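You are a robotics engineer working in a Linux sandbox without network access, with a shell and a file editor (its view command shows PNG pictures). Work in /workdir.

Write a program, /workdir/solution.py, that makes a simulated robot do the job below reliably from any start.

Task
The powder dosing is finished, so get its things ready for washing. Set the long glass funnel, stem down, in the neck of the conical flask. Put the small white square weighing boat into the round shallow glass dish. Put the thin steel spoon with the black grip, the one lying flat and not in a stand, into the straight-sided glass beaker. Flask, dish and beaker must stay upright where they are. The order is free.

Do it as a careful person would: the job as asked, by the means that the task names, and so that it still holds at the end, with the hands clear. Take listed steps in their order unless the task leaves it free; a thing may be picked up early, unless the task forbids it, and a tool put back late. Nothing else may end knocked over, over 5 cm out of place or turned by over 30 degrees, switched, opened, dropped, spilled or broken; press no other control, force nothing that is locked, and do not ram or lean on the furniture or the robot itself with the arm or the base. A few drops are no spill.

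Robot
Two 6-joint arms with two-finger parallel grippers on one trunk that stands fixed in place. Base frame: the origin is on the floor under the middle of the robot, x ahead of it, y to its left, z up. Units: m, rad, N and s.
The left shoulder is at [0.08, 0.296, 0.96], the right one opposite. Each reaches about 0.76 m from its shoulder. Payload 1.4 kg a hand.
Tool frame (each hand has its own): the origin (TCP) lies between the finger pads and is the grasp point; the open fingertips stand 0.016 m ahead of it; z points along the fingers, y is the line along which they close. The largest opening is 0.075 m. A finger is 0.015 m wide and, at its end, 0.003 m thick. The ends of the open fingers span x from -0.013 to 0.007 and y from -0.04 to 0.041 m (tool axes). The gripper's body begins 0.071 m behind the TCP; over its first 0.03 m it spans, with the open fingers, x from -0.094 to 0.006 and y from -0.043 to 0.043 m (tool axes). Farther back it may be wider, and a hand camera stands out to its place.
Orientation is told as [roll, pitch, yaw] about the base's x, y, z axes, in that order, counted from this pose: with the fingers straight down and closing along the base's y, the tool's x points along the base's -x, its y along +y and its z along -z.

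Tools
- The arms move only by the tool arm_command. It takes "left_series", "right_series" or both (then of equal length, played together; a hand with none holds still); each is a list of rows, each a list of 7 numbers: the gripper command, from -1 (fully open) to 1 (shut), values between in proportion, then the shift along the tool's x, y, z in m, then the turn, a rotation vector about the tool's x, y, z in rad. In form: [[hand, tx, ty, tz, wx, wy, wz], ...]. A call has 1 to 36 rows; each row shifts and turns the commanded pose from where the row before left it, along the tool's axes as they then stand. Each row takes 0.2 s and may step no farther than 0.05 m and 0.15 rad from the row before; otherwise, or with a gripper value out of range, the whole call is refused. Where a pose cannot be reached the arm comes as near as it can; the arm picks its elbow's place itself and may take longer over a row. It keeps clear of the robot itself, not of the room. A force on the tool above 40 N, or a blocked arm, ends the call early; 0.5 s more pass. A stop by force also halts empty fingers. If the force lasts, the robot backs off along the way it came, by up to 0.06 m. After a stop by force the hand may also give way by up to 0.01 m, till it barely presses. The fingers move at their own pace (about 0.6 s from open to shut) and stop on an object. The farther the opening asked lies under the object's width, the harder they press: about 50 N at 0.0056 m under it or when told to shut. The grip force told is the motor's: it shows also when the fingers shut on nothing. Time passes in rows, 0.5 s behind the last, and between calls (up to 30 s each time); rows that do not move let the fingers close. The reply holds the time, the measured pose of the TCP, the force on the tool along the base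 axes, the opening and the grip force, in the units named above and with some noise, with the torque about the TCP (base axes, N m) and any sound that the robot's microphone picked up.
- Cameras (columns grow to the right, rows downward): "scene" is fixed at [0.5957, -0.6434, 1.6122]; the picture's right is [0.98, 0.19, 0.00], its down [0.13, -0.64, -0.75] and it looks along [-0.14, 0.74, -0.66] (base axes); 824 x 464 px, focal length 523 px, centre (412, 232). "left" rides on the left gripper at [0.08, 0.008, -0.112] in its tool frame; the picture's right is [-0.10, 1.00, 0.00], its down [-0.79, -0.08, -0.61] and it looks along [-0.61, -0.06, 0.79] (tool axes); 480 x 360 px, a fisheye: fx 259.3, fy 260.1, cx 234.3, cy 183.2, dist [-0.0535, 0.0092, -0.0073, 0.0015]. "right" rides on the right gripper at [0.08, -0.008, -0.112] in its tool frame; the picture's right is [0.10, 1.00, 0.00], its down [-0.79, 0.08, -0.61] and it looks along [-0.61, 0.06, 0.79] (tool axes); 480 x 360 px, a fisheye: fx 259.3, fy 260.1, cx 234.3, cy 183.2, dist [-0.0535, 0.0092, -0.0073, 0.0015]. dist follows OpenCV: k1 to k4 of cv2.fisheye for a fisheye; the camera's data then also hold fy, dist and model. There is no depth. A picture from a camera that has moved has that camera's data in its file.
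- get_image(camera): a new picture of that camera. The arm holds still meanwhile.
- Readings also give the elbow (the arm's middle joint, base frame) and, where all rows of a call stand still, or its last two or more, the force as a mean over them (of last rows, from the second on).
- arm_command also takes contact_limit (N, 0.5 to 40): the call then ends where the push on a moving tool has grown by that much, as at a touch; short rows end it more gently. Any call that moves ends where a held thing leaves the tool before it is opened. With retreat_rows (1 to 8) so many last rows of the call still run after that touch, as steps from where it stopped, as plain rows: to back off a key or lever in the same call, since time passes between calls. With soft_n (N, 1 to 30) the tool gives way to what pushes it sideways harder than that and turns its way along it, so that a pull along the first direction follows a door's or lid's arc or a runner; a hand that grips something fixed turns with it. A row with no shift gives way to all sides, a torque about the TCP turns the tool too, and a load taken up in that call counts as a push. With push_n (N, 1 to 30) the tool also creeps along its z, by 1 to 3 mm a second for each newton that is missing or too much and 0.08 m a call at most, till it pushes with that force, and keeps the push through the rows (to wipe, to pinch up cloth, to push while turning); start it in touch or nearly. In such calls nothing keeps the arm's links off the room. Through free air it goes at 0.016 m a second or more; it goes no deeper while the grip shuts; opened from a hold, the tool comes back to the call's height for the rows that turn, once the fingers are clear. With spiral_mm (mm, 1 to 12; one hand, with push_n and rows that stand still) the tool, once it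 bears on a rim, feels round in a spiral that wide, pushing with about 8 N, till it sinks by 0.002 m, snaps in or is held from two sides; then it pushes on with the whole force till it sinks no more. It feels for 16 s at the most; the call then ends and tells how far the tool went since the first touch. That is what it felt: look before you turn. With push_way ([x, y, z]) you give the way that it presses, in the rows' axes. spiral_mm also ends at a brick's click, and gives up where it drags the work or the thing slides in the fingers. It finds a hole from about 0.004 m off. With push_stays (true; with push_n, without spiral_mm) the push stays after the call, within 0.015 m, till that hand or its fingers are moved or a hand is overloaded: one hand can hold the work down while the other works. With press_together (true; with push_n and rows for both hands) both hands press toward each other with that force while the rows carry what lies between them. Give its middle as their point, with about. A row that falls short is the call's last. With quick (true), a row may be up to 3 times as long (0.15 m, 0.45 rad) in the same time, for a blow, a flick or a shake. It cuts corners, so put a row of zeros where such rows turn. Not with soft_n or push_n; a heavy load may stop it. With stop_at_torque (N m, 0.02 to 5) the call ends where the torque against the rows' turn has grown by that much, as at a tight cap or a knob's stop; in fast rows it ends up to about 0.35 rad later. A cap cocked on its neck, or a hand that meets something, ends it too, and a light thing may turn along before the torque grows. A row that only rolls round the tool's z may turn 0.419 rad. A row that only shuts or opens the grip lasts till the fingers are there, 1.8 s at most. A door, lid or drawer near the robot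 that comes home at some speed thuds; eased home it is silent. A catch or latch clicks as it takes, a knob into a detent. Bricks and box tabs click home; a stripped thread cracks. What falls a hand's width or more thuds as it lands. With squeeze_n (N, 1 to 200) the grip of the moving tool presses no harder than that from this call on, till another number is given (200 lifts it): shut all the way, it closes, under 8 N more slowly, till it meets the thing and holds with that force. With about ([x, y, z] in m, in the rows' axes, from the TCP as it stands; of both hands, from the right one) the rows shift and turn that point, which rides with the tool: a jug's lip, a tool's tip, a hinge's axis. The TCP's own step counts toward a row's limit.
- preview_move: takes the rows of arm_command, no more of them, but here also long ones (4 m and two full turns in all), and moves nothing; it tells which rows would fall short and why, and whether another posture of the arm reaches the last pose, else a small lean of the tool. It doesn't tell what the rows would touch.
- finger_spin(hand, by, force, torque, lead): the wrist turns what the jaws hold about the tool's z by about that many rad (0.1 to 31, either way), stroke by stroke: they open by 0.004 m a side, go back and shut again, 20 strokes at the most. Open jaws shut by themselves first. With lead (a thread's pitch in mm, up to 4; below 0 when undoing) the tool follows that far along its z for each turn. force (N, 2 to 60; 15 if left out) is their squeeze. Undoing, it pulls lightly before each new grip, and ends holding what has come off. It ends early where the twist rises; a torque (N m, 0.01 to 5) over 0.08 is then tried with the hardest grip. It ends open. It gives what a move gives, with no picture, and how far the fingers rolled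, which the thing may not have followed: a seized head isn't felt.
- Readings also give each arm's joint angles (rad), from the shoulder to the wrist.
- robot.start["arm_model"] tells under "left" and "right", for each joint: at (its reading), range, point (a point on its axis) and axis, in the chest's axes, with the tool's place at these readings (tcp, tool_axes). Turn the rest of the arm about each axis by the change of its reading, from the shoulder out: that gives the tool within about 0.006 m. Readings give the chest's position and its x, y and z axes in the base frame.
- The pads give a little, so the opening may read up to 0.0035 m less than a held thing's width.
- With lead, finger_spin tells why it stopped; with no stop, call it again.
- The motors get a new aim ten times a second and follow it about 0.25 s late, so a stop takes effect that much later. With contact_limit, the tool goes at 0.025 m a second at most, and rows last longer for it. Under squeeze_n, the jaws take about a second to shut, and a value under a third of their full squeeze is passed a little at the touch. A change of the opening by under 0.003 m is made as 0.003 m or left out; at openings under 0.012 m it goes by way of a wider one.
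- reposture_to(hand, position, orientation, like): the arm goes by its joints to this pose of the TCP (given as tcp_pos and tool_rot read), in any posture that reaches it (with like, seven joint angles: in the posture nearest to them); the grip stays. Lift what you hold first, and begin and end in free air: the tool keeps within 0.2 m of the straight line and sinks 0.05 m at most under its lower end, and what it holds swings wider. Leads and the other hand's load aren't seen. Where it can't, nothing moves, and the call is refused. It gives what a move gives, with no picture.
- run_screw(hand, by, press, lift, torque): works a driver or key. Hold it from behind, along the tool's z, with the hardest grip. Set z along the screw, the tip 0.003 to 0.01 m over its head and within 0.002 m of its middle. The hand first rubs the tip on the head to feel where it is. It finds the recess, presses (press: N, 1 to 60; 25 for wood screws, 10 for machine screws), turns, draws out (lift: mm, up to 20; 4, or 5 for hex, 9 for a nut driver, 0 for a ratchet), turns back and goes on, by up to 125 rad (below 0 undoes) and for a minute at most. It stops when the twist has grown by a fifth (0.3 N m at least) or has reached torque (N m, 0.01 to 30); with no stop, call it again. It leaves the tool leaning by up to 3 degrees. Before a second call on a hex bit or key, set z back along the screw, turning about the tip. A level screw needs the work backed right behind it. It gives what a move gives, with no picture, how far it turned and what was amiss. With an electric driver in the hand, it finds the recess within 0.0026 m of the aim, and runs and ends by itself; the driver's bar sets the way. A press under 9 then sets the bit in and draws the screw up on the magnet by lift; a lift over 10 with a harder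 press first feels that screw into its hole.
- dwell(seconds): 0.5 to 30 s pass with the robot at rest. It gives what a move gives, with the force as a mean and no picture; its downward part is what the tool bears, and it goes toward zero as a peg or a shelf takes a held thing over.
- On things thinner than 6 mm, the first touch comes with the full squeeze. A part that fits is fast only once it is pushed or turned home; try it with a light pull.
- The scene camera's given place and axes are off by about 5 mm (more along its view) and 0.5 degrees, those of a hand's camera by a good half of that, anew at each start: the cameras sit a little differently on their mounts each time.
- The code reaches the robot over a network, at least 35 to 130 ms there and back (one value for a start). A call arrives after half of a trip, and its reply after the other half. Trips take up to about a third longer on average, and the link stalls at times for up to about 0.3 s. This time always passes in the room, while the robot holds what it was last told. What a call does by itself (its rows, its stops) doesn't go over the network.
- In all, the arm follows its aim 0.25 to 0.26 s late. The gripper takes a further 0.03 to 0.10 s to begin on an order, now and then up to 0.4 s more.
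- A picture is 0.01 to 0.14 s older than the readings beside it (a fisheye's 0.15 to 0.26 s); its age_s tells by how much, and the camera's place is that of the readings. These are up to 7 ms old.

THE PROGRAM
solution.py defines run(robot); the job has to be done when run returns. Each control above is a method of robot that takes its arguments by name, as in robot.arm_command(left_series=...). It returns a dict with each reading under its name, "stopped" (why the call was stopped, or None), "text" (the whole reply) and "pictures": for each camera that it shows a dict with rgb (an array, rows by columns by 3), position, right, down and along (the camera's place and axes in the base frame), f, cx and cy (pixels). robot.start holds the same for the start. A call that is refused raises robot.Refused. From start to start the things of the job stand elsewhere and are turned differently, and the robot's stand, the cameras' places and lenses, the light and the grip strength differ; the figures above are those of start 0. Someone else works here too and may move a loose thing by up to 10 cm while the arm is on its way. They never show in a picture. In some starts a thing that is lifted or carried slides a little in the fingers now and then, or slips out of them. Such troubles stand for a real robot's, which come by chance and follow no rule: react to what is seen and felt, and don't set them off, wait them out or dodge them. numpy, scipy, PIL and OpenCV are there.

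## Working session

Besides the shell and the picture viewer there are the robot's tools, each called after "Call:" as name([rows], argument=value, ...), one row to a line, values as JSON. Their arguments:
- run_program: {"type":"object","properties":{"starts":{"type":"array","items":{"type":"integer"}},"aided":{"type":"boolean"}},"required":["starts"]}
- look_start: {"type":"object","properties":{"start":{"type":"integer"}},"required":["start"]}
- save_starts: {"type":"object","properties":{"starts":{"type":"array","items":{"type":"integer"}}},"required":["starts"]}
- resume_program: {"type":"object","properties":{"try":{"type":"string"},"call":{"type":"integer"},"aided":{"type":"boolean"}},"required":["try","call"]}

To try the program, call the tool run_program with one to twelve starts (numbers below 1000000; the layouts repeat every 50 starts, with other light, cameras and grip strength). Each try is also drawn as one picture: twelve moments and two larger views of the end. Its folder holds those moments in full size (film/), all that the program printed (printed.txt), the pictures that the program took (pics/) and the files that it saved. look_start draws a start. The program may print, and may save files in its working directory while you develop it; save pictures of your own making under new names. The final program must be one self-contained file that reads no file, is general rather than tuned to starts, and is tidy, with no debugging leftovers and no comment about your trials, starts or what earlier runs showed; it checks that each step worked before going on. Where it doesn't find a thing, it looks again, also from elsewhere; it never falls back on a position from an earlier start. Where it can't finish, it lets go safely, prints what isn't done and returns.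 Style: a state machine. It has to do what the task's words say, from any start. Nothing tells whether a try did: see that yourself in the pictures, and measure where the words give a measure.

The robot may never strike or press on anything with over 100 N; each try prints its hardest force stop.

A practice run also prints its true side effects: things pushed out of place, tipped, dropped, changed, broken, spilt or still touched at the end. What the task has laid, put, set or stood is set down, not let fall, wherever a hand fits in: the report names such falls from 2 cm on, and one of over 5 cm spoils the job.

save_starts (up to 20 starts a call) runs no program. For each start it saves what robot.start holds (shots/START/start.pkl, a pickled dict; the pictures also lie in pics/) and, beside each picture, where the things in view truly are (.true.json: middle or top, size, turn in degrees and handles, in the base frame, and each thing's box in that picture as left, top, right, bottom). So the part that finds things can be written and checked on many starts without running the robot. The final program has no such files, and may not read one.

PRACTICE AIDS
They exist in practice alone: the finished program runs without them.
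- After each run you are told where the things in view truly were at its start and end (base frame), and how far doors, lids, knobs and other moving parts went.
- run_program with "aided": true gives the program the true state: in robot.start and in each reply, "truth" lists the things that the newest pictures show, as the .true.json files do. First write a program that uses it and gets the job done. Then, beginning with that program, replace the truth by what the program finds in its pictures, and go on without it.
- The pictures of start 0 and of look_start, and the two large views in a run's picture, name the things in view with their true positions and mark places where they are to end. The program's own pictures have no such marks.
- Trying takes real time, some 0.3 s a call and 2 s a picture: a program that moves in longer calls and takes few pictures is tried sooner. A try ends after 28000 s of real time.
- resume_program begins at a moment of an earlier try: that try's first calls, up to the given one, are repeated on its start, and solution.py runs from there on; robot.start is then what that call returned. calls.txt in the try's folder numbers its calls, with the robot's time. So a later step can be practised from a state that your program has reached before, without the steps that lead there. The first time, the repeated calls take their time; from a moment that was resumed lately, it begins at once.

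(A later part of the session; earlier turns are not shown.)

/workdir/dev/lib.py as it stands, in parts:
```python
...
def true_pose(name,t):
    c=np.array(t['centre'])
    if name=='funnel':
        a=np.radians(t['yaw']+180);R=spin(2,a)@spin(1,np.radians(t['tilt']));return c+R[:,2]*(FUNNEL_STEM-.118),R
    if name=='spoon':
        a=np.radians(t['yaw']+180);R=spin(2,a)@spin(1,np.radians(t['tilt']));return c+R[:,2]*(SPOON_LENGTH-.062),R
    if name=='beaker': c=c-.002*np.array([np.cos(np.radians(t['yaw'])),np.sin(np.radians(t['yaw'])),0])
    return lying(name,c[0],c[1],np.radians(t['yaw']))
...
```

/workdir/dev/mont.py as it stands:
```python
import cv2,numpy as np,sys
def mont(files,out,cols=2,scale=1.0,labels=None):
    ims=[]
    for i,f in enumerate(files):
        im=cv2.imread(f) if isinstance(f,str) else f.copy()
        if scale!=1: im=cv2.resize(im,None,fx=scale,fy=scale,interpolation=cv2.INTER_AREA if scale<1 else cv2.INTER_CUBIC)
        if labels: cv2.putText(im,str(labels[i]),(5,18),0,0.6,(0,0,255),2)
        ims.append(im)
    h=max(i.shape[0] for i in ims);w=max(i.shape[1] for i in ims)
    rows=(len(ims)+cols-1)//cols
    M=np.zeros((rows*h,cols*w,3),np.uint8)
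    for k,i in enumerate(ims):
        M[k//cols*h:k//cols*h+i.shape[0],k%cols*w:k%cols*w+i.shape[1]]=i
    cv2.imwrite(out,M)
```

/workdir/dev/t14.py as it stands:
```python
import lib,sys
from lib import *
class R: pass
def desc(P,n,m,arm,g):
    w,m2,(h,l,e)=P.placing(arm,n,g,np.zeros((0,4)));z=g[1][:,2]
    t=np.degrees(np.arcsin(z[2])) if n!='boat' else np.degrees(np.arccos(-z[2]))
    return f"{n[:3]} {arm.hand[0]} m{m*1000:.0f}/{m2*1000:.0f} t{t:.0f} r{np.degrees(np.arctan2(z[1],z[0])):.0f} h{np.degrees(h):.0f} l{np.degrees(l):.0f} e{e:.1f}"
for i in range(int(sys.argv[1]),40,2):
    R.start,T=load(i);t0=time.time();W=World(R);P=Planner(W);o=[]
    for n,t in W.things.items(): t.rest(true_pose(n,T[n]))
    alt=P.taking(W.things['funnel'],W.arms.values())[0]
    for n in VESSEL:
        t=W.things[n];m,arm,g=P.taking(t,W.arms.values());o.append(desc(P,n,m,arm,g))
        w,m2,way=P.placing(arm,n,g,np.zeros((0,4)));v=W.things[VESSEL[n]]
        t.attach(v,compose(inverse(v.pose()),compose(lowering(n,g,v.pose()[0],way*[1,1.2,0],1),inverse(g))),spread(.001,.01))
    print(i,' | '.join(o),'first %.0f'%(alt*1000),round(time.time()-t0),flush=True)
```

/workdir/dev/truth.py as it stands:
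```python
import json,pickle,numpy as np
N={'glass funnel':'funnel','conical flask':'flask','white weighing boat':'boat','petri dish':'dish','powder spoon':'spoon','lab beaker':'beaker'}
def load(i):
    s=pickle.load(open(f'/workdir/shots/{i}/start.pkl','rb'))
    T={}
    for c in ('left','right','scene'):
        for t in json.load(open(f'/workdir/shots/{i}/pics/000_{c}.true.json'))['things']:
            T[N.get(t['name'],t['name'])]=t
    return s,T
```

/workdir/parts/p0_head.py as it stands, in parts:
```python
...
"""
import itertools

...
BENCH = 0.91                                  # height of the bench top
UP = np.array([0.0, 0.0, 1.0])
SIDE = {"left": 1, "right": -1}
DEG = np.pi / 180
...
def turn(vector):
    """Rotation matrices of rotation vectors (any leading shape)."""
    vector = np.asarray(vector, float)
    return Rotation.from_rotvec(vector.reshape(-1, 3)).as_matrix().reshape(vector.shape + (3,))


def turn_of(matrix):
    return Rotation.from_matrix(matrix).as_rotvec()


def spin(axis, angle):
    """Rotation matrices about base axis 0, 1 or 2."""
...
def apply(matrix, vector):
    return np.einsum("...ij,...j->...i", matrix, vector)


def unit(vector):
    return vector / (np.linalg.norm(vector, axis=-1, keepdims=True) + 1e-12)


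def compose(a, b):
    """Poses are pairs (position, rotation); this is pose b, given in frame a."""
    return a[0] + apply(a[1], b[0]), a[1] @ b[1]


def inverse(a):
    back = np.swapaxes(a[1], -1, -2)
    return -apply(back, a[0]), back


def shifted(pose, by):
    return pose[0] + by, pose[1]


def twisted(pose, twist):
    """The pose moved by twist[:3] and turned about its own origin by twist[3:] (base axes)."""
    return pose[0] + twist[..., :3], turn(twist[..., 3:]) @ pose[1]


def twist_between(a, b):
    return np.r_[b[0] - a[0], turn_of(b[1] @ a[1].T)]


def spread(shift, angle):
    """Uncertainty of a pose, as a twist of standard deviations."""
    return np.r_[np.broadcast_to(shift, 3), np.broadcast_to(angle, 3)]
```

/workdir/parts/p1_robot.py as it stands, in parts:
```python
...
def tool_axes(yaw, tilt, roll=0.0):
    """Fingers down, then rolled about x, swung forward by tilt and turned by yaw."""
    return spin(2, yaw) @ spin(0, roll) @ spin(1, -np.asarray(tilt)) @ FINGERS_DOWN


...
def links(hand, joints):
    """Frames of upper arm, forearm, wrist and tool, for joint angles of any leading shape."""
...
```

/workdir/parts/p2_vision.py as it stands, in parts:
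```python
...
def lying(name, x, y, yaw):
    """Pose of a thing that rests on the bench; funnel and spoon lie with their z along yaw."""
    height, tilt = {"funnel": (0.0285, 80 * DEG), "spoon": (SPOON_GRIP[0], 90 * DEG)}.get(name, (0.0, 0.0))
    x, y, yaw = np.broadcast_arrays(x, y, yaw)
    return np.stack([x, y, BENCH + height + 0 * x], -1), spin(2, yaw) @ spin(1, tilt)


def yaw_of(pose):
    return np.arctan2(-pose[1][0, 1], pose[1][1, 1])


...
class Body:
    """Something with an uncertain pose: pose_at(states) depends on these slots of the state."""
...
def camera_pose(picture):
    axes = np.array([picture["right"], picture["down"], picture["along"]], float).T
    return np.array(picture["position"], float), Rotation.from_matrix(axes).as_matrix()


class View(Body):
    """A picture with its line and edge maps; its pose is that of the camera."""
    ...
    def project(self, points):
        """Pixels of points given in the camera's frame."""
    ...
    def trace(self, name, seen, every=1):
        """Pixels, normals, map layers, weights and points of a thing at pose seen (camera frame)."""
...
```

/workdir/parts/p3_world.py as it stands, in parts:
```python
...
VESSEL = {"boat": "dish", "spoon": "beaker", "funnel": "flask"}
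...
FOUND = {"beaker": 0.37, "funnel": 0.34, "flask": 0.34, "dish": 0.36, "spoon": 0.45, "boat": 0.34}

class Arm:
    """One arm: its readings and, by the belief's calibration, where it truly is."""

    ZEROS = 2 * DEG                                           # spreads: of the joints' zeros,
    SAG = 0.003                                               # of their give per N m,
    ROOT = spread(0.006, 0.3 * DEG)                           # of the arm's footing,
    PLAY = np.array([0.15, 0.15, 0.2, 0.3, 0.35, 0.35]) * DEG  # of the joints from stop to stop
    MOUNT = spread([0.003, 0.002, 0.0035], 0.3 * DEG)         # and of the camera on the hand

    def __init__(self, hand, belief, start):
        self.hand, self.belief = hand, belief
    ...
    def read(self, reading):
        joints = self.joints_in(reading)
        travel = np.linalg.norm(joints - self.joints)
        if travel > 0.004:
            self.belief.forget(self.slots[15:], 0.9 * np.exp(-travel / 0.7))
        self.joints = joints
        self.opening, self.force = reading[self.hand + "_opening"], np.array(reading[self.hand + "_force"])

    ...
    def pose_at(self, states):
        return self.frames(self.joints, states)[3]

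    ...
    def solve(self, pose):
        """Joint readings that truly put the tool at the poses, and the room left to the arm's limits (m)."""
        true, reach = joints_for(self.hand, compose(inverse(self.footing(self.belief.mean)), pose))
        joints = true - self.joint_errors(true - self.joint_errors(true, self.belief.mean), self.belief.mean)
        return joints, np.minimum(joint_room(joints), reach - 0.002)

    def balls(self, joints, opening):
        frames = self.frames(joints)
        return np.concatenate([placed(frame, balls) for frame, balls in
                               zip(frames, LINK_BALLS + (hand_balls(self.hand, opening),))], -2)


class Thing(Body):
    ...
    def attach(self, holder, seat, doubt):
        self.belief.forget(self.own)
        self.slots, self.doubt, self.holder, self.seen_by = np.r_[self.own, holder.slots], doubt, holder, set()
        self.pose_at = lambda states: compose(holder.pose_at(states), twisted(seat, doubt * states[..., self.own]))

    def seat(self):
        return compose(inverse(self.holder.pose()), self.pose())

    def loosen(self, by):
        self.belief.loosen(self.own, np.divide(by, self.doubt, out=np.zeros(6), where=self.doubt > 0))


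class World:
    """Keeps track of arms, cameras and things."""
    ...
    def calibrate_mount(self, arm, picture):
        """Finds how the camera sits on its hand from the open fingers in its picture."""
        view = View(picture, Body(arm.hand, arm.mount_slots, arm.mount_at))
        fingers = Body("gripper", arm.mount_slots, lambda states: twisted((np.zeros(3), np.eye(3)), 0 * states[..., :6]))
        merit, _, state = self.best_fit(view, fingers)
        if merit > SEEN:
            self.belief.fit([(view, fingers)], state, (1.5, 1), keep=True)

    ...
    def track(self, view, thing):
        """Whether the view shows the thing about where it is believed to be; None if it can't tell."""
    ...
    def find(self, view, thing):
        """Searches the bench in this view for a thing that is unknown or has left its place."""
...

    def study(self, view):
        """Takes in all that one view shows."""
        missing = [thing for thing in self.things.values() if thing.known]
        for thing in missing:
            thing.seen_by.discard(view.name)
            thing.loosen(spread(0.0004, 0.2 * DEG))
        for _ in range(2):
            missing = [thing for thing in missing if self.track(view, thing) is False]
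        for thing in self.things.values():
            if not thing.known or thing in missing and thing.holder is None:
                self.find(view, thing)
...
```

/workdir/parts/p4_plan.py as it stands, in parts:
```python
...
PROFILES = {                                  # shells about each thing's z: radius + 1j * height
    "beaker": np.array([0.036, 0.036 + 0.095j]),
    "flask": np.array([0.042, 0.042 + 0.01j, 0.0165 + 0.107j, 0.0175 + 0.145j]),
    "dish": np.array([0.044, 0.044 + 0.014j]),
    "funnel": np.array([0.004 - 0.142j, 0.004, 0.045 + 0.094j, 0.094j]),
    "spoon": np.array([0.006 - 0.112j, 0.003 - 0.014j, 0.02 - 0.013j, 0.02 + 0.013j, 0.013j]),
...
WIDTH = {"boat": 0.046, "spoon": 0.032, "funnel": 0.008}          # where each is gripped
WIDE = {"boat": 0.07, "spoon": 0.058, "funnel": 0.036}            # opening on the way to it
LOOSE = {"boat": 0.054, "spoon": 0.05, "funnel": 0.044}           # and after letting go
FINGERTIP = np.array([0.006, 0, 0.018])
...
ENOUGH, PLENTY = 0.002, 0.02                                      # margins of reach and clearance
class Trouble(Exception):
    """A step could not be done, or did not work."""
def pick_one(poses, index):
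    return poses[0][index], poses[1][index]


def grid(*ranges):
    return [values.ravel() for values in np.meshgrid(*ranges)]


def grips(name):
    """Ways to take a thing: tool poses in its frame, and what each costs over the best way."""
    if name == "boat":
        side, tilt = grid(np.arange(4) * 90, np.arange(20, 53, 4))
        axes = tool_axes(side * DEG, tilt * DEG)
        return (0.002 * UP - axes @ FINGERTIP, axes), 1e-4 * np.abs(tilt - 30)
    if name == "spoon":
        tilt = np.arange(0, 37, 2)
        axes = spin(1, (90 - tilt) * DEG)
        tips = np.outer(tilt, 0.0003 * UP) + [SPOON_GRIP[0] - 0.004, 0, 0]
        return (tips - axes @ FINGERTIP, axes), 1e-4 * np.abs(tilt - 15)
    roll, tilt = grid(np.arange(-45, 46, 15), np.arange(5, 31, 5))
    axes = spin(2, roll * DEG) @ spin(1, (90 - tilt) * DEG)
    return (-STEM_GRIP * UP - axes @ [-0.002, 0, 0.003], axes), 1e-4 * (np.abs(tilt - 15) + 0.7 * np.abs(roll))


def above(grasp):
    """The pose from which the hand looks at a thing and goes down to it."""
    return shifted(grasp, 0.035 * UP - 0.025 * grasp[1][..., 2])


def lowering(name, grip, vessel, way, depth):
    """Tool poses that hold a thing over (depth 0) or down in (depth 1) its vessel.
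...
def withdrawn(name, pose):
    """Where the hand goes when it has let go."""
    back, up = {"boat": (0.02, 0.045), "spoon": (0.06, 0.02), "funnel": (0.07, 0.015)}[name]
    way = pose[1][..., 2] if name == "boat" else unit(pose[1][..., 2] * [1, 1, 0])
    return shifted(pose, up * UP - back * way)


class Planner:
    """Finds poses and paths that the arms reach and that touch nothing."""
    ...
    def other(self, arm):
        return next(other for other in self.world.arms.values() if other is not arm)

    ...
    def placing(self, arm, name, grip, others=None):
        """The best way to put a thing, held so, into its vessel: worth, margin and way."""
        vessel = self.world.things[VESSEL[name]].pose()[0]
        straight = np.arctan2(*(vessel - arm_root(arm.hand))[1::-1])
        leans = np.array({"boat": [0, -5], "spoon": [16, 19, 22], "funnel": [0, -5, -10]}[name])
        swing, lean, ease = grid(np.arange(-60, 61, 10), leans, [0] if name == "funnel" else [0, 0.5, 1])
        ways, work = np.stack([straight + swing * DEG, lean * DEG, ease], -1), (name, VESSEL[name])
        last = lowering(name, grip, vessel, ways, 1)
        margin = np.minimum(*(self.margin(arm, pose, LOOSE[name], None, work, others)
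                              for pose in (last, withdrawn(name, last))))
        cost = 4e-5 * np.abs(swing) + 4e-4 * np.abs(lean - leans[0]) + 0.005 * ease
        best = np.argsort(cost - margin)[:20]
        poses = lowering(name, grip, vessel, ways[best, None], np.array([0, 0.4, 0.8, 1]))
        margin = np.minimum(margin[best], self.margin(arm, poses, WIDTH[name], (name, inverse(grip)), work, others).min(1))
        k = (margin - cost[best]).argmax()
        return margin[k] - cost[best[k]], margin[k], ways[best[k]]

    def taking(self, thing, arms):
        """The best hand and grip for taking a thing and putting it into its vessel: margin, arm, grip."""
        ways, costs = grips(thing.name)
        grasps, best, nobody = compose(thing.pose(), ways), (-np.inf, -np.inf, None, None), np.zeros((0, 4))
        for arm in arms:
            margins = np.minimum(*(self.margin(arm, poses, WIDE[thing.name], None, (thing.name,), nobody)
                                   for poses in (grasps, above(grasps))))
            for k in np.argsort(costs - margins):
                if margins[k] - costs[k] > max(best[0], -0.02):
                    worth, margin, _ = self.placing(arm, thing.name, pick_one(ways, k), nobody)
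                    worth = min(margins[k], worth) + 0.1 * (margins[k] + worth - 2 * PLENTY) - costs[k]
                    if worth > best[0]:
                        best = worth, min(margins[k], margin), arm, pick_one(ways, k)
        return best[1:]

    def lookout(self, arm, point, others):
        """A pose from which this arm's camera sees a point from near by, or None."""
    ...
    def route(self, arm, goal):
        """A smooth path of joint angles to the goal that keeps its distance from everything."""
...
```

```bash
cd /workdir/dev; cat > t15.py <<'E'
import lib,sys
from lib import *
ims=[]
err={(r[0],r[2]):r for r in pickle.load(open('armerr.pkl','rb'))};C=[]
for i in (0,7,8):
    L=pickle.load(open(f'../runs/004_start{i}/log.pkl','rb'));_,T=load(i)
    for k,x in enumerate(L):
        if (i,k) in err:
            h=x['cam'];pic=x['pictures'][h];cam=compose(err[i,k][6],compose(inverse(err[i,k][5]),camera_pose(pic)))
            View.filter=lambda s:None;v=View(pic,Body('c',0,0));p=compose(true_pose('spoon',T['spoon']),(-.04*UP,np.eye(3)))[0];X=(p-cam[0])@cam[1];u=v.project(X)
            if 40<u[0]<440 and 30<u[1]<140: C.append((np.linalg.norm(X),u,pic))
for d,u,pic in sorted(C,key=lambda c:c[0])[:8]:
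    im=cv2.getRectSubPix(np.ascontiguousarray((255*(pic['rgb'][...,::-1]/255.)**.55).astype('u1')),(120,120),(float(u[0]),float(u[1])));ims.append(cv2.resize(im,(360,360),interpolation=cv2.INTER_CUBIC))
mont(ims,'z.png',cols=4)
E
python t15.py
```

```text
(no output)
```

View /workdir/dev/z.png

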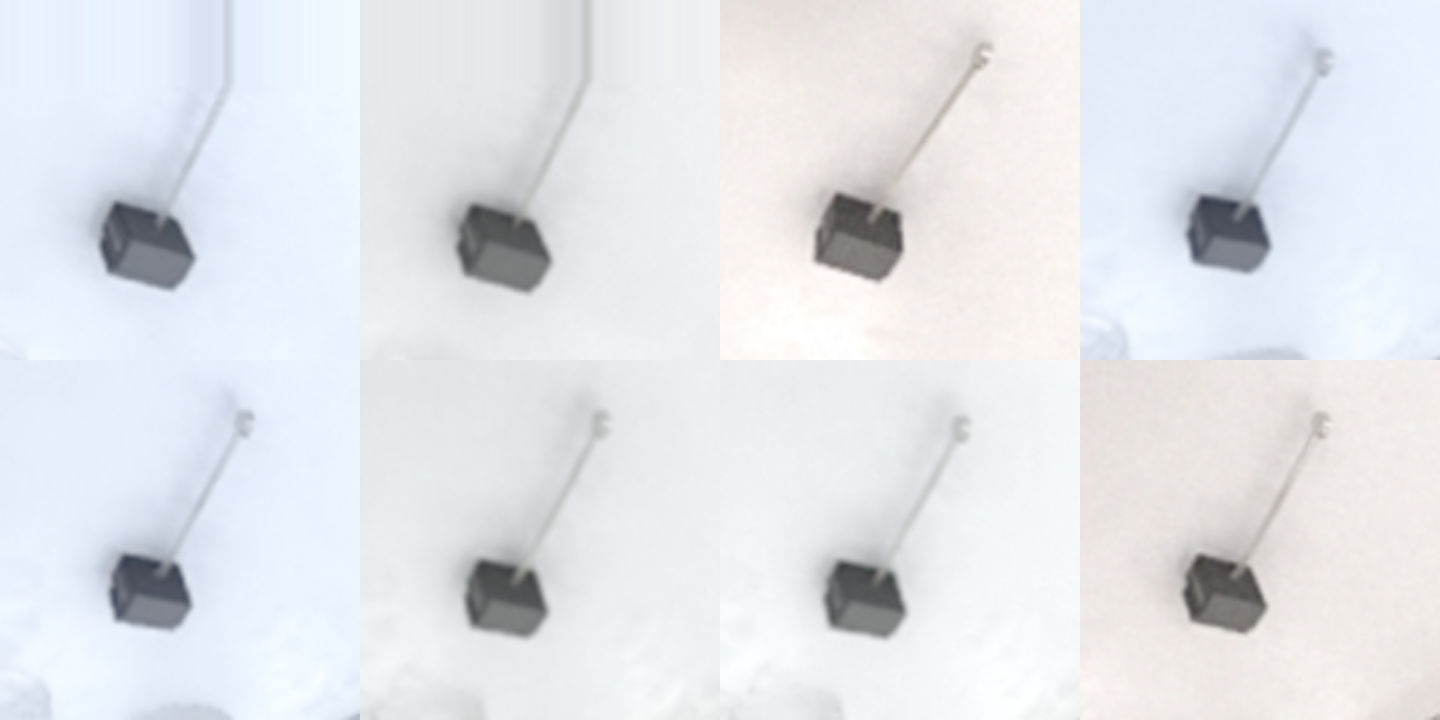

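```bash
cd /workdir; python - <<'E'
s=open('parts/p4_plan.py').read()
a=s.index('    if name == "spoon":\n        tilt =');b=s.index('    roll, tilt = grid(np.arange(-45')
s=s[:a]+'''    if name == "spoon":
        skew, roll, tilt = grid((-8, 0, 8), (-14, -7, 0, 7, 14), np.arange(3, 37, 3))
        axes = spin(0, skew * DEG) @ spin(2, roll * DEG) @ spin(1, (90 - tilt) * DEG)
        tips = np.stack([SPOON_GRIP[0] - 0.0035 - 0.0004 * np.abs(roll), 0 * tilt, 0.0003 * tilt], -1)
        return (tips - axes @ FINGERTIP, axes), 1e-4 * (np.abs(tilt - 15) + 5 * np.abs(roll) + 4 * np.abs(skew))
'''+s[b:]
s=s.replace('"spoon": 0.058, "funnel": 0.036}  ','"spoon": 0.052, "funnel": 0.036}  ')
s=s.replace('''def above(''','''def squared(name, seat):
    """A thing's pose in the tool frame once the closing fingers have centred and aligned it."""
    across = unit(seat[1][1] * [1, 1, 0]) if name == "funnel" else np.rint(seat[1][1])
    return seat[0] * [1, 0, 1], turn(np.cross(seat[1] @ across, [0, 1, 0])) @ seat[1]


def above(''')
s=s.replace("worth, margin, _ = self.placing(arm, thing.name, pick_one(ways, k), nobody)","grip = inverse(squared(thing.name, inverse(pick_one(ways, k))))\n                    worth, margin, _ = self.placing(arm, thing.name, grip, nobody)")
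open('parts/p4_plan.py','w').write(s)
s=open('dev/t14.py').read()
s=s.replace("def desc(P,n,m,arm,g):\n    w,m2,(h,l,e)=P.placing(arm,n,g,","def desc(P,n,m,arm,g):\n    w,m2,(h,l,e)=P.placing(arm,n,inverse(squared(n,inverse(g))),").replace("        w,m2,way=","        g=inverse(squared(n,inverse(g)));w,m2,way=")
open('dev/t14.py','w').write(s)
E
cd dev;export OMP_NUM_THREADS=1; python t14.py 0 > a0.txt 2>&1 & python t14.py 1 > a1.txt 2>&1; wait; sort -n a0.txt a1.txt | cut -d'|' -f1,2 | awk '{split($4,a,"[m/]");split($13,b,"[m/]"); if (b[2]<12) print $1,$13,$14,$15,$16,$17,$18}'; awk '{print $NF}' a0.txt | xargs
```

```text
0 m5/14 t27 r7 h15 l22 e1.0
5 m9/19 t24 r0 h-41 l22 e1.0
8 m11/20 t21 r0 h51 l22 e0.5
9 m5/19 t24 r0 h-6 l22 e1.0
17 m-3/7 t30 r-5 h-4 l22 e1.0
20 m5/14 t27 r7 h12 l22 e1.0
21 m9/19 t24 r0 h42 l22 e1.0
24 m11/13 t27 r0 h1 l22 e1.0
25 m5/14 t27 r7 h12 l22 e1.0
26 m5/14 t27 r7 h16 l22 e1.0
28 m9/19 t24 r0 h-42 l22 e1.0
29 m10/20 t23 r-10 h41 l22 e1.0
32 m8/20 t21 r0 h43 l22 e0.5
34 m11/19 t24 r0 h42 l22 e1.0
36 m9/19 t24 r0 h-43 l22 e1.0
1 1 1 1 2 1 1 2 1 1 1 1 2 1 1 2 1 1 1 1
```

```bash
cd /workdir; python - <<'E'
s=open('parts/p4_plan.py').read()
s=s.replace('''def grid(''','''def worth_of(margin):
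    """The last millimetres of a margin count most."""
    return margin - 3 * np.maximum(0.008 - margin, 0)


def grid(''')
s=s.replace("best = np.argsort(cost - margin)[:20]","best = np.argsort(cost - worth_of(margin))[:20]")
s=s.replace('''        k = (margin - cost[best]).argmax()
        return margin[k] - cost[best[k]], margin[k], ways[best[k]]''','''        worth = worth_of(margin) - cost[best]
        return worth.max(), margin[worth.argmax()], ways[best[worth.argmax()]]''')
a=s.index('            for k in np.argsort(costs - margins)');b=s.index('        return best[1:]')
s=s[:a]+'''            worths = worth_of(margins)
            for k in np.argsort(costs - worths):
                if worths[k] - costs[k] > best[0] and margins[k] > -0.005:
                    grip = inverse(squared(thing.name, inverse(pick_one(ways, k))))
                    worth, margin, _ = self.placing(arm, thing.name, grip, nobody)
                    worth = min(worths[k], worth) + 0.1 * (worths[k] + worth - 2 * PLENTY) - costs[k]
                    if worth > best[0]:
                        best = worth, min(margins[k], margin), arm, pick_one(ways, k)
'''+s[b:]
s=s.replace('''def above(grasp):
    """The pose from which the hand looks at a thing and goes down to it."""
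    return shifted(grasp, 0.035 * UP - 0.025 * grasp[1][..., 2])''','''def above(grasp, height=0.035):
    """A pose from which the hand looks at a thing and goes down to it."""
    return shifted(grasp, height * UP - 0.025 * grasp[1][..., 2])''')
open('parts/p4_plan.py','w').write(s)
s=open('parts/p3_world.py').read()
a=s.index('    def study(self')
s=s[:a]+'''    def study(self, camera, picture):
        """Takes in all that one picture shows."""
        view = self.view(camera, picture)
        missing = [thing for thing in self.things.values() if thing.known]
        missing.sort(key=lambda thing: thing.holder is not None)
        for thing in missing:
            thing.seen_by.discard(camera)
            thing.loosen(SLIP / 5 if self.arms.get(camera, False) is thing.holder else spread(0.0004, 0.2 * DEG))
        for _ in range(2):
            missing = [thing for thing in missing if self.track(view, thing) is False]
        for thing in self.things.values():
            if thing in missing and self.arms.get(camera, False) is thing.holder:
                thing.loosen(SLIP)
                self.track(view, thing)
            elif not thing.known or thing in missing and thing.holder is None:
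                self.find(view, thing)
        SHOW(self, view)


DBG=[]
def NOTE(*a): pass
def SHOW(*a): pass
'''
s=s.replace('''

class Arm:''','''SLIP = spread([0.007, 0, 0.007], [0, 12 * DEG, 0])        # how a thing may slide in the fingers


class Arm:''',1)
open('parts/p3_world.py','w').write(s)
E
cat > parts/p5_task.py <<'E'
# ------------------------------------------------------------------------------------ moving

class Driver:
    """Moves the arms to true poses and takes the pictures."""

    def __init__(self, robot, world, planner):
        self.robot, self.world, self.planner = robot, world, planner

    def look(self, *cameras):
        for camera in cameras:
            self.world.study(camera, self.robot.get_image(camera=camera)["pictures"][camera])

    def send(self, arm, steps, **options):
        rows = [[float(arm.grip), *map(float, step)] for step in steps]
        reply = self.robot.arm_command(**{arm.hand + "_series": rows}, **options)
        for each in self.world.arms.values():
            each.read(reply)
        if reply["stopped"]:
            raise Trouble(f"the {arm.hand} arm stopped: {reply['stopped']}")

    def follow(self, arm, path, pace=1.0):
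        """Runs along a path of joint angles, easing in and out."""
        def steps_along(joints):
            poses = links(arm.hand, joints)[3]
            shift, axes = compose(inverse(pick_one(poses, slice(-1))), pick_one(poses, slice(1, None)))
            return np.hstack([shift, turn_of(axes)])

        effort = np.linalg.norm(steps_along(path).reshape(-1, 2, 3), axis=-1) / [0.028, 0.085]
        progress = np.r_[0, np.cumsum(effort.max(1) + 1e-9)]
        share = np.linspace(0, 1, int(1.3 * progress[-1] / pace) + 2)
        times = (share - 0.6 * np.sin(2 * np.pi * share) / (2 * np.pi)) * progress[-1]
        steps = steps_along(np.stack([np.interp(times, progress, angles) for angles in path.T], -1))
        for part in np.array_split(steps, len(steps) // 35 + 1):
            self.send(arm, [*part, np.zeros(6)])

    def travel(self, arm, pose, pace=1.0):
        """Goes to a pose by any free path."""
        joints, room = arm.solve(pose)
        if room < -0.003:
            raise Trouble(f"the {arm.hand} arm does not reach")
        self.follow(arm, self.planner.route(arm, joints), pace)

    def glide(self, arm, pose, pace=0.4):
        """Goes straight to a pose near by."""
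        share = np.linspace(0, 1, 9)[:, None]
        path = arm.solve(twisted(arm.pose(), share * twist_between(arm.pose(), pose)))[0]
        self.follow(arm, np.clip(path + (1 - share) * (arm.joints - path[0]), JOINT_LOW, JOINT_HIGH), pace)

    def settle(self, arm, pose, point=np.zeros(3), within=0.0015):
        """Glides to a pose till a point that rides with the tool is there; returns how far off it stays."""
        for attempt in range(4):
            off = np.linalg.norm(apply(pose[1], point) + pose[0] - apply(arm.pose()[1], point) - arm.pose()[0])
            if attempt == 3 or off < within and np.linalg.norm(twist_between(arm.pose(), pose)[3:]) < 1.5 * DEG:
                return off
            self.glide(arm, pose)

    def open_to(self, arm, opening):
        arm.grip = 1 - 2 * opening / OPEN
        self.send(arm, np.zeros((2, 6)))

    def shut(self, arm, force):
        arm.grip = 1.0
        self.send(arm, np.zeros((8, 6)), squeeze_n=force)

    def park(self, arm):
        pose = np.array([0.3, 0.3 * SIDE[arm.hand], 1.12]), tool_axes(0.0, 35 * DEG)
        if np.linalg.norm(arm.pose()[0] - pose[0]) > 0.04:
            self.travel(arm, pose)


# ----------------------------------------------------------------------------- state machine

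SQUEEZE = {"boat": 7, "spoon": 25, "funnel": 25}
LOW_END = {"boat": 0.0, "spoon": SPOON_LENGTH, "funnel": FUNNEL_STEM}
VIEWPOINTS = ((0.40, 0.30, 1.09, 0, 25), (0.46, 0.15, 1.11, -20, 30), (0.46, 0.05, 1.11, -30, 38),
              (0.36, 0.38, 1.08, 15, 20), (0.34, 0.12, 1.07, -25, 15))        # x, y, z, yaw, tilt of the left hand
TRIES = 5


class State(enum.Enum):
    RAISE = "lift the hands over the bench"
    SURVEY = "find all things"
    CHOOSE = "pick the next thing, the hand and the grip"
    APPROACH = "bring the hand over the thing"
    GRASP = "take hold of it"
    LIFT = "lift it and see how it sits in the fingers"
    CARRY = "bring it over its vessel"
    ALIGN = "line it up with the vessel's mouth"
    LOWER = "lower it in"
    RELEASE = "let go and draw back"
    CHECK = "see that it is in"
    RECOVER = "get clear after a step that failed"
    PUT_BACK = "lay a thing down again where it was"
    FINISH = "park the hands and check the whole job"
    DONE = "nothing more to do"


class Task:
    """Each state is a method of the same name that returns the next state."""

    def __init__(self, robot):
        self.robot, self.world = robot, World(robot)
        self.planner = Planner(self.world)
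        self.driver = Driver(robot, self.world, self.planner)
        self.done, self.tries = set(), dict.fromkeys(VESSEL, 0)
        self.thing = self.vessel = self.arm = self.grip = self.way = self.taken_at = None

    def run(self):
        state = State.RAISE
        while state is not State.DONE:
            try:
                STEP_NOTE(self, state)
                state = getattr(self, "do_" + state.name.lower())()
            except (Trouble, self.robot.Refused) as trouble:
                print(f"Could not {state.value}: {trouble}")
                state = State.DONE if state in (State.RECOVER, State.FINISH) else State.RECOVER
        for name in VESSEL:
            print(f"The {name} is {'' if name in self.done else 'NOT '}in the {VESSEL[name]}.")

    def do_raise(self):
        pictures = self.robot.start["pictures"]
        self.world.study("scene", pictures["scene"])
        for arm in self.world.arms.values():
            self.world.calibrate_mount(arm, pictures[arm.hand])
            position = arm.pose()[0]
            if position[2] < 1.0:
                self.driver.glide(arm, shifted(arm.pose(), (1.0 - position[2]) * UP), 1.0)
            high = [(np.array([0.3, 0.3 * SIDE[arm.hand], z]), tool_axes(0.0, tilt * DEG))
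                    for z, tilt in ((1.05, 15), (1.12, 35))]
            self.driver.follow(arm, np.vstack([np.linspace(a, b, 8) for a, b in itertools.pairwise(
                [arm.joints] + [arm.solve(pose)[0] for pose in high])]))
        return State.SURVEY

    def do_survey(self):
        self.driver.look("scene", *SIDE)
        for (x, y, z, yaw, tilt), arm in itertools.product(VIEWPOINTS, self.world.arms.values()):
            if all(thing.known for thing in self.world.things.values()):
                break
            side = SIDE[arm.hand]
            pose = np.array([x, y * side, z]), tool_axes(yaw * side * DEG, tilt * DEG)
            self.driver.park(self.planner.other(arm))
            if self.planner.margin(arm, pose, OPEN) > 0.01:
                self.driver.travel(arm, pose)
                self.driver.look(arm.hand, "scene")
        return State.CHOOSE

    def do_choose(self):
        for name in VESSEL:
            thing, vessel = self.world.things[name], self.world.things[VESSEL[name]]
            if name in self.done or self.tries[name] >= TRIES or not (thing.known and vessel.known):
                continue
            margin, arm, grip = self.planner.taking(thing, self.world.arms.values())
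            PRINT(name, margin, arm and arm.hand)
            if margin > -ENOUGH:
                self.tries[name] += 1
                self.thing, self.vessel, self.arm, self.grip = thing, vessel, arm, grip
                return State.APPROACH
        return State.FINISH

    def grasp_pose(self):
        return compose(self.thing.pose(), self.grip)

    def do_approach(self):
        arm, thing, wide = self.arm, self.thing, WIDE[self.thing.name]
        self.driver.park(self.planner.other(arm))
        planned = thing.pose()
        for height in (0.09, 0.035):
            pose = above(self.grasp_pose(), height)
            if height > 0.05 and self.planner.margin(arm, pose, wide) < 0.01:
                continue
            opening = OPEN if self.planner.margin(arm, pose, OPEN) > 0.015 else wide
            if abs(opening - arm.opening) > 0.004:
                self.driver.open_to(arm, opening)
            self.driver.travel(arm, pose)
            self.driver.look("scene", arm.hand)
            if arm.hand not in thing.seen_by:
                thing.known = False
                raise Trouble(f"the {thing.name} is not there")
            if np.abs(twist_between(planned, thing.pose()) / spread(0.02, 8 * DEG)).max() > 1:
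                return State.CHOOSE
        return State.GRASP

    def do_grasp(self):
        arm, thing = self.arm, self.thing
        if self.planner.margin(arm, self.grasp_pose(), WIDE[thing.name], work=(thing.name,)) < -2 * ENOUGH:
            return State.CHOOSE
        self.driver.open_to(arm, WIDE[thing.name])
        self.driver.settle(arm, above(self.grasp_pose()), within=0.004)
        self.driver.glide(arm, shifted(self.grasp_pose(), 0.004 * UP))
        self.driver.look(arm.hand)
        if np.linalg.norm(self.grasp_pose()[0] - arm.pose()[0]) > 0.015:
            raise Trouble(f"the {thing.name} is not between the fingers")
        self.driver.settle(arm, self.grasp_pose(), FINGERTIP)
        self.driver.shut(arm, SQUEEZE[thing.name])
        if not self.holding():
            raise Trouble(f"the fingers did not close on the {thing.name}")
        self.taken_at = thing.pose()
        thing.attach(arm, squared(thing.name, compose(inverse(arm.pose()), thing.pose())),
                     spread([0.002, 0.0008, 0.002], np.array([1.5, 2, 1.5]) * DEG))
        return State.LIFT

    def holding(self):
        width = WIDTH[self.thing.name]
        return self.arm.grip == 1 and 0.75 * width - 0.003 < self.arm.opening < width + 0.006

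    def see_load(self):
        self.driver.look(self.arm.hand)
        if not self.holding():
            raise Trouble(f"the {self.thing.name} has left the fingers")

    def do_lift(self):
        self.driver.glide(self.arm, above(self.arm.pose(), 0.03))
        self.see_load()
        return State.CARRY

    def lowered(self, depth):
        return lowering(self.thing.name, inverse(self.thing.seat()), self.vessel.pose()[0], self.way, depth)

    def low_end(self):
        return compose(self.thing.seat(), (-LOW_END[self.thing.name] * UP, np.eye(3)))[0]

    def do_carry(self):
        self.driver.park(self.planner.other(self.arm))
        _, margin, self.way = self.planner.placing(self.arm, self.thing.name, inverse(self.thing.seat()))
        PRINT(margin, self.way)
        if margin < -ENOUGH:
            return State.PUT_BACK
        self.driver.travel(self.arm, shifted(self.lowered(0), 0.01 * UP), 0.8)
        return State.ALIGN

    def watch(self):
        """Lets the free hand look at the vessel's mouth from the side."""
        helper, arm = self.planner.other(self.arm), self.arm
        postures = [arm.joints] + [arm.solve(pose)[0] for pose in (
            self.lowered(1), withdrawn(self.thing.name, self.lowered(1)))]
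        mouth = self.vessel.pose()[0] + (PROFILES[self.vessel.name][-1].imag + 0.02) * UP
        pose = self.planner.lookout(helper, mouth, np.vstack(arm.balls(np.array(postures), OPEN)))
        if pose is not None:
            self.driver.travel(helper, pose)
        self.driver.look(helper.hand)

    def do_align(self):
        arm, vessel, helper = self.arm, self.vessel, self.planner.other(self.arm)
        planned = vessel.pose()[0]
        vessel.seen_by.clear()
        self.see_load()
        self.driver.look("scene")
        if vessel.name == "flask" or not vessel.seen_by:
            self.watch()
        if not vessel.seen_by:
            raise Trouble(f"the {vessel.name} is not there")
        if np.linalg.norm(vessel.pose()[0] - planned) > 0.02:
            return State.CARRY
        self.driver.settle(arm, self.lowered(0), self.low_end())
        if vessel.name == "flask":
            self.see_load()
            self.driver.look(helper.hand, "scene")
            self.driver.settle(arm, self.lowered(0), self.low_end())
        return State.LOWER

    def do_lower(self):
        arm, name = self.arm, self.thing.name
        for depth in {"boat": (0.85,), "spoon": (0.4, 0.85), "funnel": (0.2, 0.55, 0.9)}[name]:
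            self.driver.glide(arm, self.lowered(depth))
            self.see_load()
            if name == "funnel":
                self.driver.look(self.planner.other(arm).hand)
        self.driver.settle(arm, self.lowered(1), self.low_end())
        return State.RELEASE

    def do_release(self):
        arm, thing, name = self.arm, self.thing, self.thing.name
        pose = thing.pose()
        for opening in (0.013, 0.017, 0.021, 0.025, 0.029) if name == "funnel" else ():
            self.driver.open_to(arm, opening)
        self.driver.open_to(arm, LOOSE[name])
        seat = compose(inverse(self.vessel.pose()), pose)
        if name == "funnel":
            seat, doubt = ((FUNNEL_STEM + 0.004) * UP, np.eye(3)), spread([0.006, 0.006, 0.003], [4 * DEG, 4 * DEG, 0])
        elif name == "spoon":
            doubt = spread([0.008, 0.008, 0.006], [6 * DEG, 6 * DEG, 12 * DEG])
        else:
            seat, doubt = lying(name, *seat[0][:2], yaw_of(seat)), spread([0.005, 0.005, 0.001], [0, 0, 6 * DEG])
            seat = shifted(seat, (0.002 - BENCH) * UP)
        thing.attach(self.vessel, seat, doubt)
        self.driver.glide(arm, withdrawn(name, arm.pose()))
        return State.CHECK

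    def do_check(self):
        self.driver.look(self.arm.hand, "scene", self.planner.other(self.arm).hand)
        PRINT(self.thing.seen_by, self.thing.seat())
        self.done.add(self.thing.name)
        return State.CHOOSE

    def do_put_back(self):
        return State.DONE

    def do_recover(self):
        return State.DONE

    def do_finish(self):
        for arm in self.world.arms.values():
            self.driver.park(arm)
        self.driver.look("scene")
        return State.DONE


def run(robot):
    Task(robot).run()


def PRINT(*a): pass
def STEP_NOTE(*a): pass
E
sed -i 's/^import itertools$/import enum\nimport itertools/' parts/p0_head.py
cat > dev/debug.py <<'E'

# ================= development only =================
import pickle,time
np.set_printoptions(precision=4,suppress=True,linewidth=200)
_TN={'glass funnel':'funnel','conical flask':'flask','white weighing boat':'boat','petri dish':'dish','powder spoon':'spoon','lab beaker':'beaker'}
_D=dict(log=[],replies=[],notes=[],n=0,truth={},ims=[],state='')
def PRINT(*a): _D['log'].append(' '.join(str(np.round(x,4)) if isinstance(x,float) else str(x).replace('\n','') for x in a))
def NOTE(v,t,m,s): _D['notes'].append(f'{t.name[:3]} {m:.2f}'+('' if s>.9 else ' FOUND' if s<0 else f'({s:.1f})'))
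def STEP_NOTE(task,state): _D['state']=state.name;PRINT('==',state.name,'call',len(_D['replies']))
def _true_pose(name,t):
    c=np.array(t['centre'])
    if name in('funnel','spoon'):
        R=spin(2,np.radians(t['yaw']+180))@spin(1,np.radians(t['tilt']));return c+R[:,2]*(FUNNEL_STEM-.118 if name=='funnel' else SPOON_LENGTH-.062),R
    return c-UP*t['size'][2]/2,spin(2,np.radians(t['yaw']))
def SHOW(W,view):
    x=W.belief.mean;im=cv2.cvtColor((255*(view.gray/255)**.8).astype('u1'),cv2.COLOR_GRAY2BGR)
    im[...,0]=np.where(view.usable>0,im[...,0],np.minimum(im[...,0].astype(int)+50,255));im=cv2.resize(im,None,fx=2,fy=2,interpolation=cv2.INTER_CUBIC)
    for t in W.things.values():
        if not t.known: continue
        px,an,la,w,_=view.trace(t.name,compose(inverse(view.pose_at(x)),t.pose()))
        for p,ww in zip(px,w):
            if ww>0 and abs(p).max()<3000: cv2.circle(im,(int((p[0]+.5)*8-2),int((p[1]+.5)*8-2)),6,(0,0,255) if view.name in t.seen_by else (0,200,200),-1,cv2.LINE_AA,2)
    cv2.putText(im,f"{_D['n']} {_D['state']} {view.name}",(8,30),0,1,(0,160,0),2)
    cv2.imwrite(f"v{_D['n']:03d}.jpg",im,[1,80])
    e=[]
    for n,t in W.things.items():
        if n in _D['truth'] and t.known and (t.holder is not None or n=='flask'):
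            T=_D['truth'][n];p=t.pose()
            c=p[0]+p[1][:,2]*{'funnel':-.024,'spoon':-.0495,'boat':.005,'flask':.0725}[n]
            e.append(f"{n[:3]} err{((c-T['centre'])*1000).round(0)} tilt {np.degrees(np.arccos(p[1][2,2])):.0f}/{T['tilt']}")
    PRINT(f"v{_D['n']}",view.name,*_D['notes'],'|',*e);_D['n']+=1;_D['notes'].clear()
class _Spy:
    def __init__(s,r): s.r,s.start,s.Refused=r,r.start,r.Refused
    def get_image(s,**k):
        x=s.r.get_image(**k);_D['truth']={_TN.get(t['name']):t for t in x.get('truth',[])}
        _D['replies'].append(('get_image',k,{a:({c:{f:(cv2.imencode('.png',v)[1] if f=='rgb' else v) for f,v in p.items()} for c,p in b.items()} if a=='pictures' else b) for a,b in x.items()}));return x
    def arm_command(s,**k):
        x=s.r.arm_command(**k);_D['replies'].append(('arm_command',k,x));h='left' if 'left_series' in k else 'right';rows=np.array(k[h+'_series'])
        extra=[l for l in x['text'].split('\n') if not l.startswith(('t:','left_','right_','chest','left joints','right joints'))]
        PRINT('  ',h[0],len(rows),'d%.1f'%(1000*np.linalg.norm(rows[:,1:4].sum(0))),'t',x['t'],np.array(x[h+'_tcp_pos']),'F',x[h+'_force'],'o',x[h+'_opening'],x[h+'_finger_force'],x['stopped'] or '',*extra);return x
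_settle=Driver.settle
def _s(self,arm,pose,*a,**k):
    o=_settle(self,arm,pose,*a,**k);PRINT('   settled %.1f'%(1000*o),(twist_between(pose,arm.pose())*spread(1000,1/DEG)).round(1));return o
Driver.settle=_s
_run=run
def run(robot):
    t0=time.process_time()
    try: _run(_Spy(robot))
    finally:
        PRINT('cpu',round(time.process_time()-t0))
        open('log.txt','w').write('\n'.join(_D['log'])+'\n');pickle.dump((dict(robot.start),_D['replies']),open('log.pkl','wb'))
E
cat > dev/build.sh <<'E'
#!/bin/bash
cd /workdir; if [ "$1" = final ]; then cat parts/p*.py > solution.py; else cat parts/p*.py dev/debug.py > solution.py; fi; python -m py_compile solution.py && rm -rf __pycache__
E
chmod +x dev/build.sh; dev/build.sh; python --version; cd dev;export OMP_NUM_THREADS=1; python t14.py 0 > a0.txt 2>&1 & python t14.py 1 > a1.txt 2>&1; wait; sort -n a0.txt a1.txt | cut -d'|' -f1,2 | awk '{split($4,a,"[m/]");split($13,b,"[m/]"); if (b[2]<8) print $1,$13,$14,$15,$16,$17,$18}'; awk '{print $NF}' a0.txt | xargs
```

```text
Python 3.13.15
9 m7/13 t27 r-4 h-6 l22 e1.0
17 m1/1 t33 r-5 h-4 l22 e1.0
25 m7/7 t30 r0 h12 l22 e1.0
1 1 1 1 2 1 1 2 1 2 1 1 1 1 1 2 1 1 1 1
```

Call:
run_program(starts=[8], aided=true)

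```text
start 8: the program ran to its end; ended at 190 s after 121 calls; force stops 0; side effects: none; picture: runs/005_start8/film.png
truly, at the start (base frame, m): glass funnel middle [0.495, 0.05, 0.934], turned 180.0 degrees; conical flask middle [0.647, -0.067, 0.982], turned -164.0 degrees; white weighing boat middle [0.562, 0.27, 0.915], turned -143.0 degrees; petri dish middle [0.453, 0.262, 0.917], turned -9.0 degrees; powder spoon middle [0.46, -0.15, 0.924], turned -179.0 degrees; lab beaker middle [0.625, -0.196, 0.957], turned -20.0 degrees; balance power key middle [0.677, 0.295, 0.959], slid to -0.0 (shut 0.0, open 0.002); balance front door middle [0.642, 0.47, 1.099], slid to 0.0 (shut 0.0, open 0.16); balance tare key middle [0.717, 0.295, 0.959], slid to -0.0 (shut 0.0, open 0.002)
truly, at the end (base frame, m): glass funnel middle [0.646, -0.074, 1.032], turned 146.0 degrees; conical flask middle [0.648, -0.066, 0.982], turned -164.0 degrees; white weighing boat middle [0.452, 0.262, 0.919], turned 174.0 degrees; petri dish middle [0.455, 0.262, 0.917], turned -9.0 degrees; powder spoon middle [0.625, -0.196, 0.972], turned -170.0 degrees; lab beaker middle [0.625, -0.196, 0.957], turned -20.0 degrees; balance front door middle [0.642, 0.47, 1.099], slid to 0.0 (shut 0.0, open 0.16); acrylic cabinet door middle [0.708, -0.332, 1.163], turned to 0.0 degrees (shut 0.0, open 100.0); balance power key middle [0.677, 0.295, 0.959], slid to -0.0 (shut 0.0, open 0.002)
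truly, parts that move: balance power key slides from 0 (shut) to 2 (open) mm: -0 at the start, -0 to -0 on the way, -0 at the end; balance front door slides from 0 (shut) to 160 (open) mm: 0 at the start, 0 to 0 on the way, 0 at the end; balance tare key slides from 0 (shut) to 2 (open) mm: -0 at the start, -0 to -0 on the way, -0 at the end; acrylic cabinet door turns from 0 (shut) to 100 (open) degrees: 0 at the start, 0 to 0 on the way, 0 at the end; balance calibrate key slides from 0 (shut) to 2 (open) mm: -0 at the start, -0 to -0 on the way, -0 at the end; balance print key slides from 0 (shut) to 2 (open) mm: -0 at the start, -0 to -0 on the way, -0 at the end; weighing pan slides from 0 (shut) to 3 (open) mm: 0 at the start, 0 to 0 on the way, 0 at the end; balance far door slides from 0 (shut) to 160 (open) mm: 0 at the start, 0 to 0 on the way, 0 at the end
solution.py:1305: RuntimeWarning: invalid value encountered in arccos
  e.append(f"{n[:3]} err{((c-T['centre'])*1000).round(0)} tilt {np.degrees(np.arccos(p[1][2,2])):.0f}/{T['tilt']}")
The boat is in the dish.
The spoon is in the beaker.
The funnel is in the flask.
```

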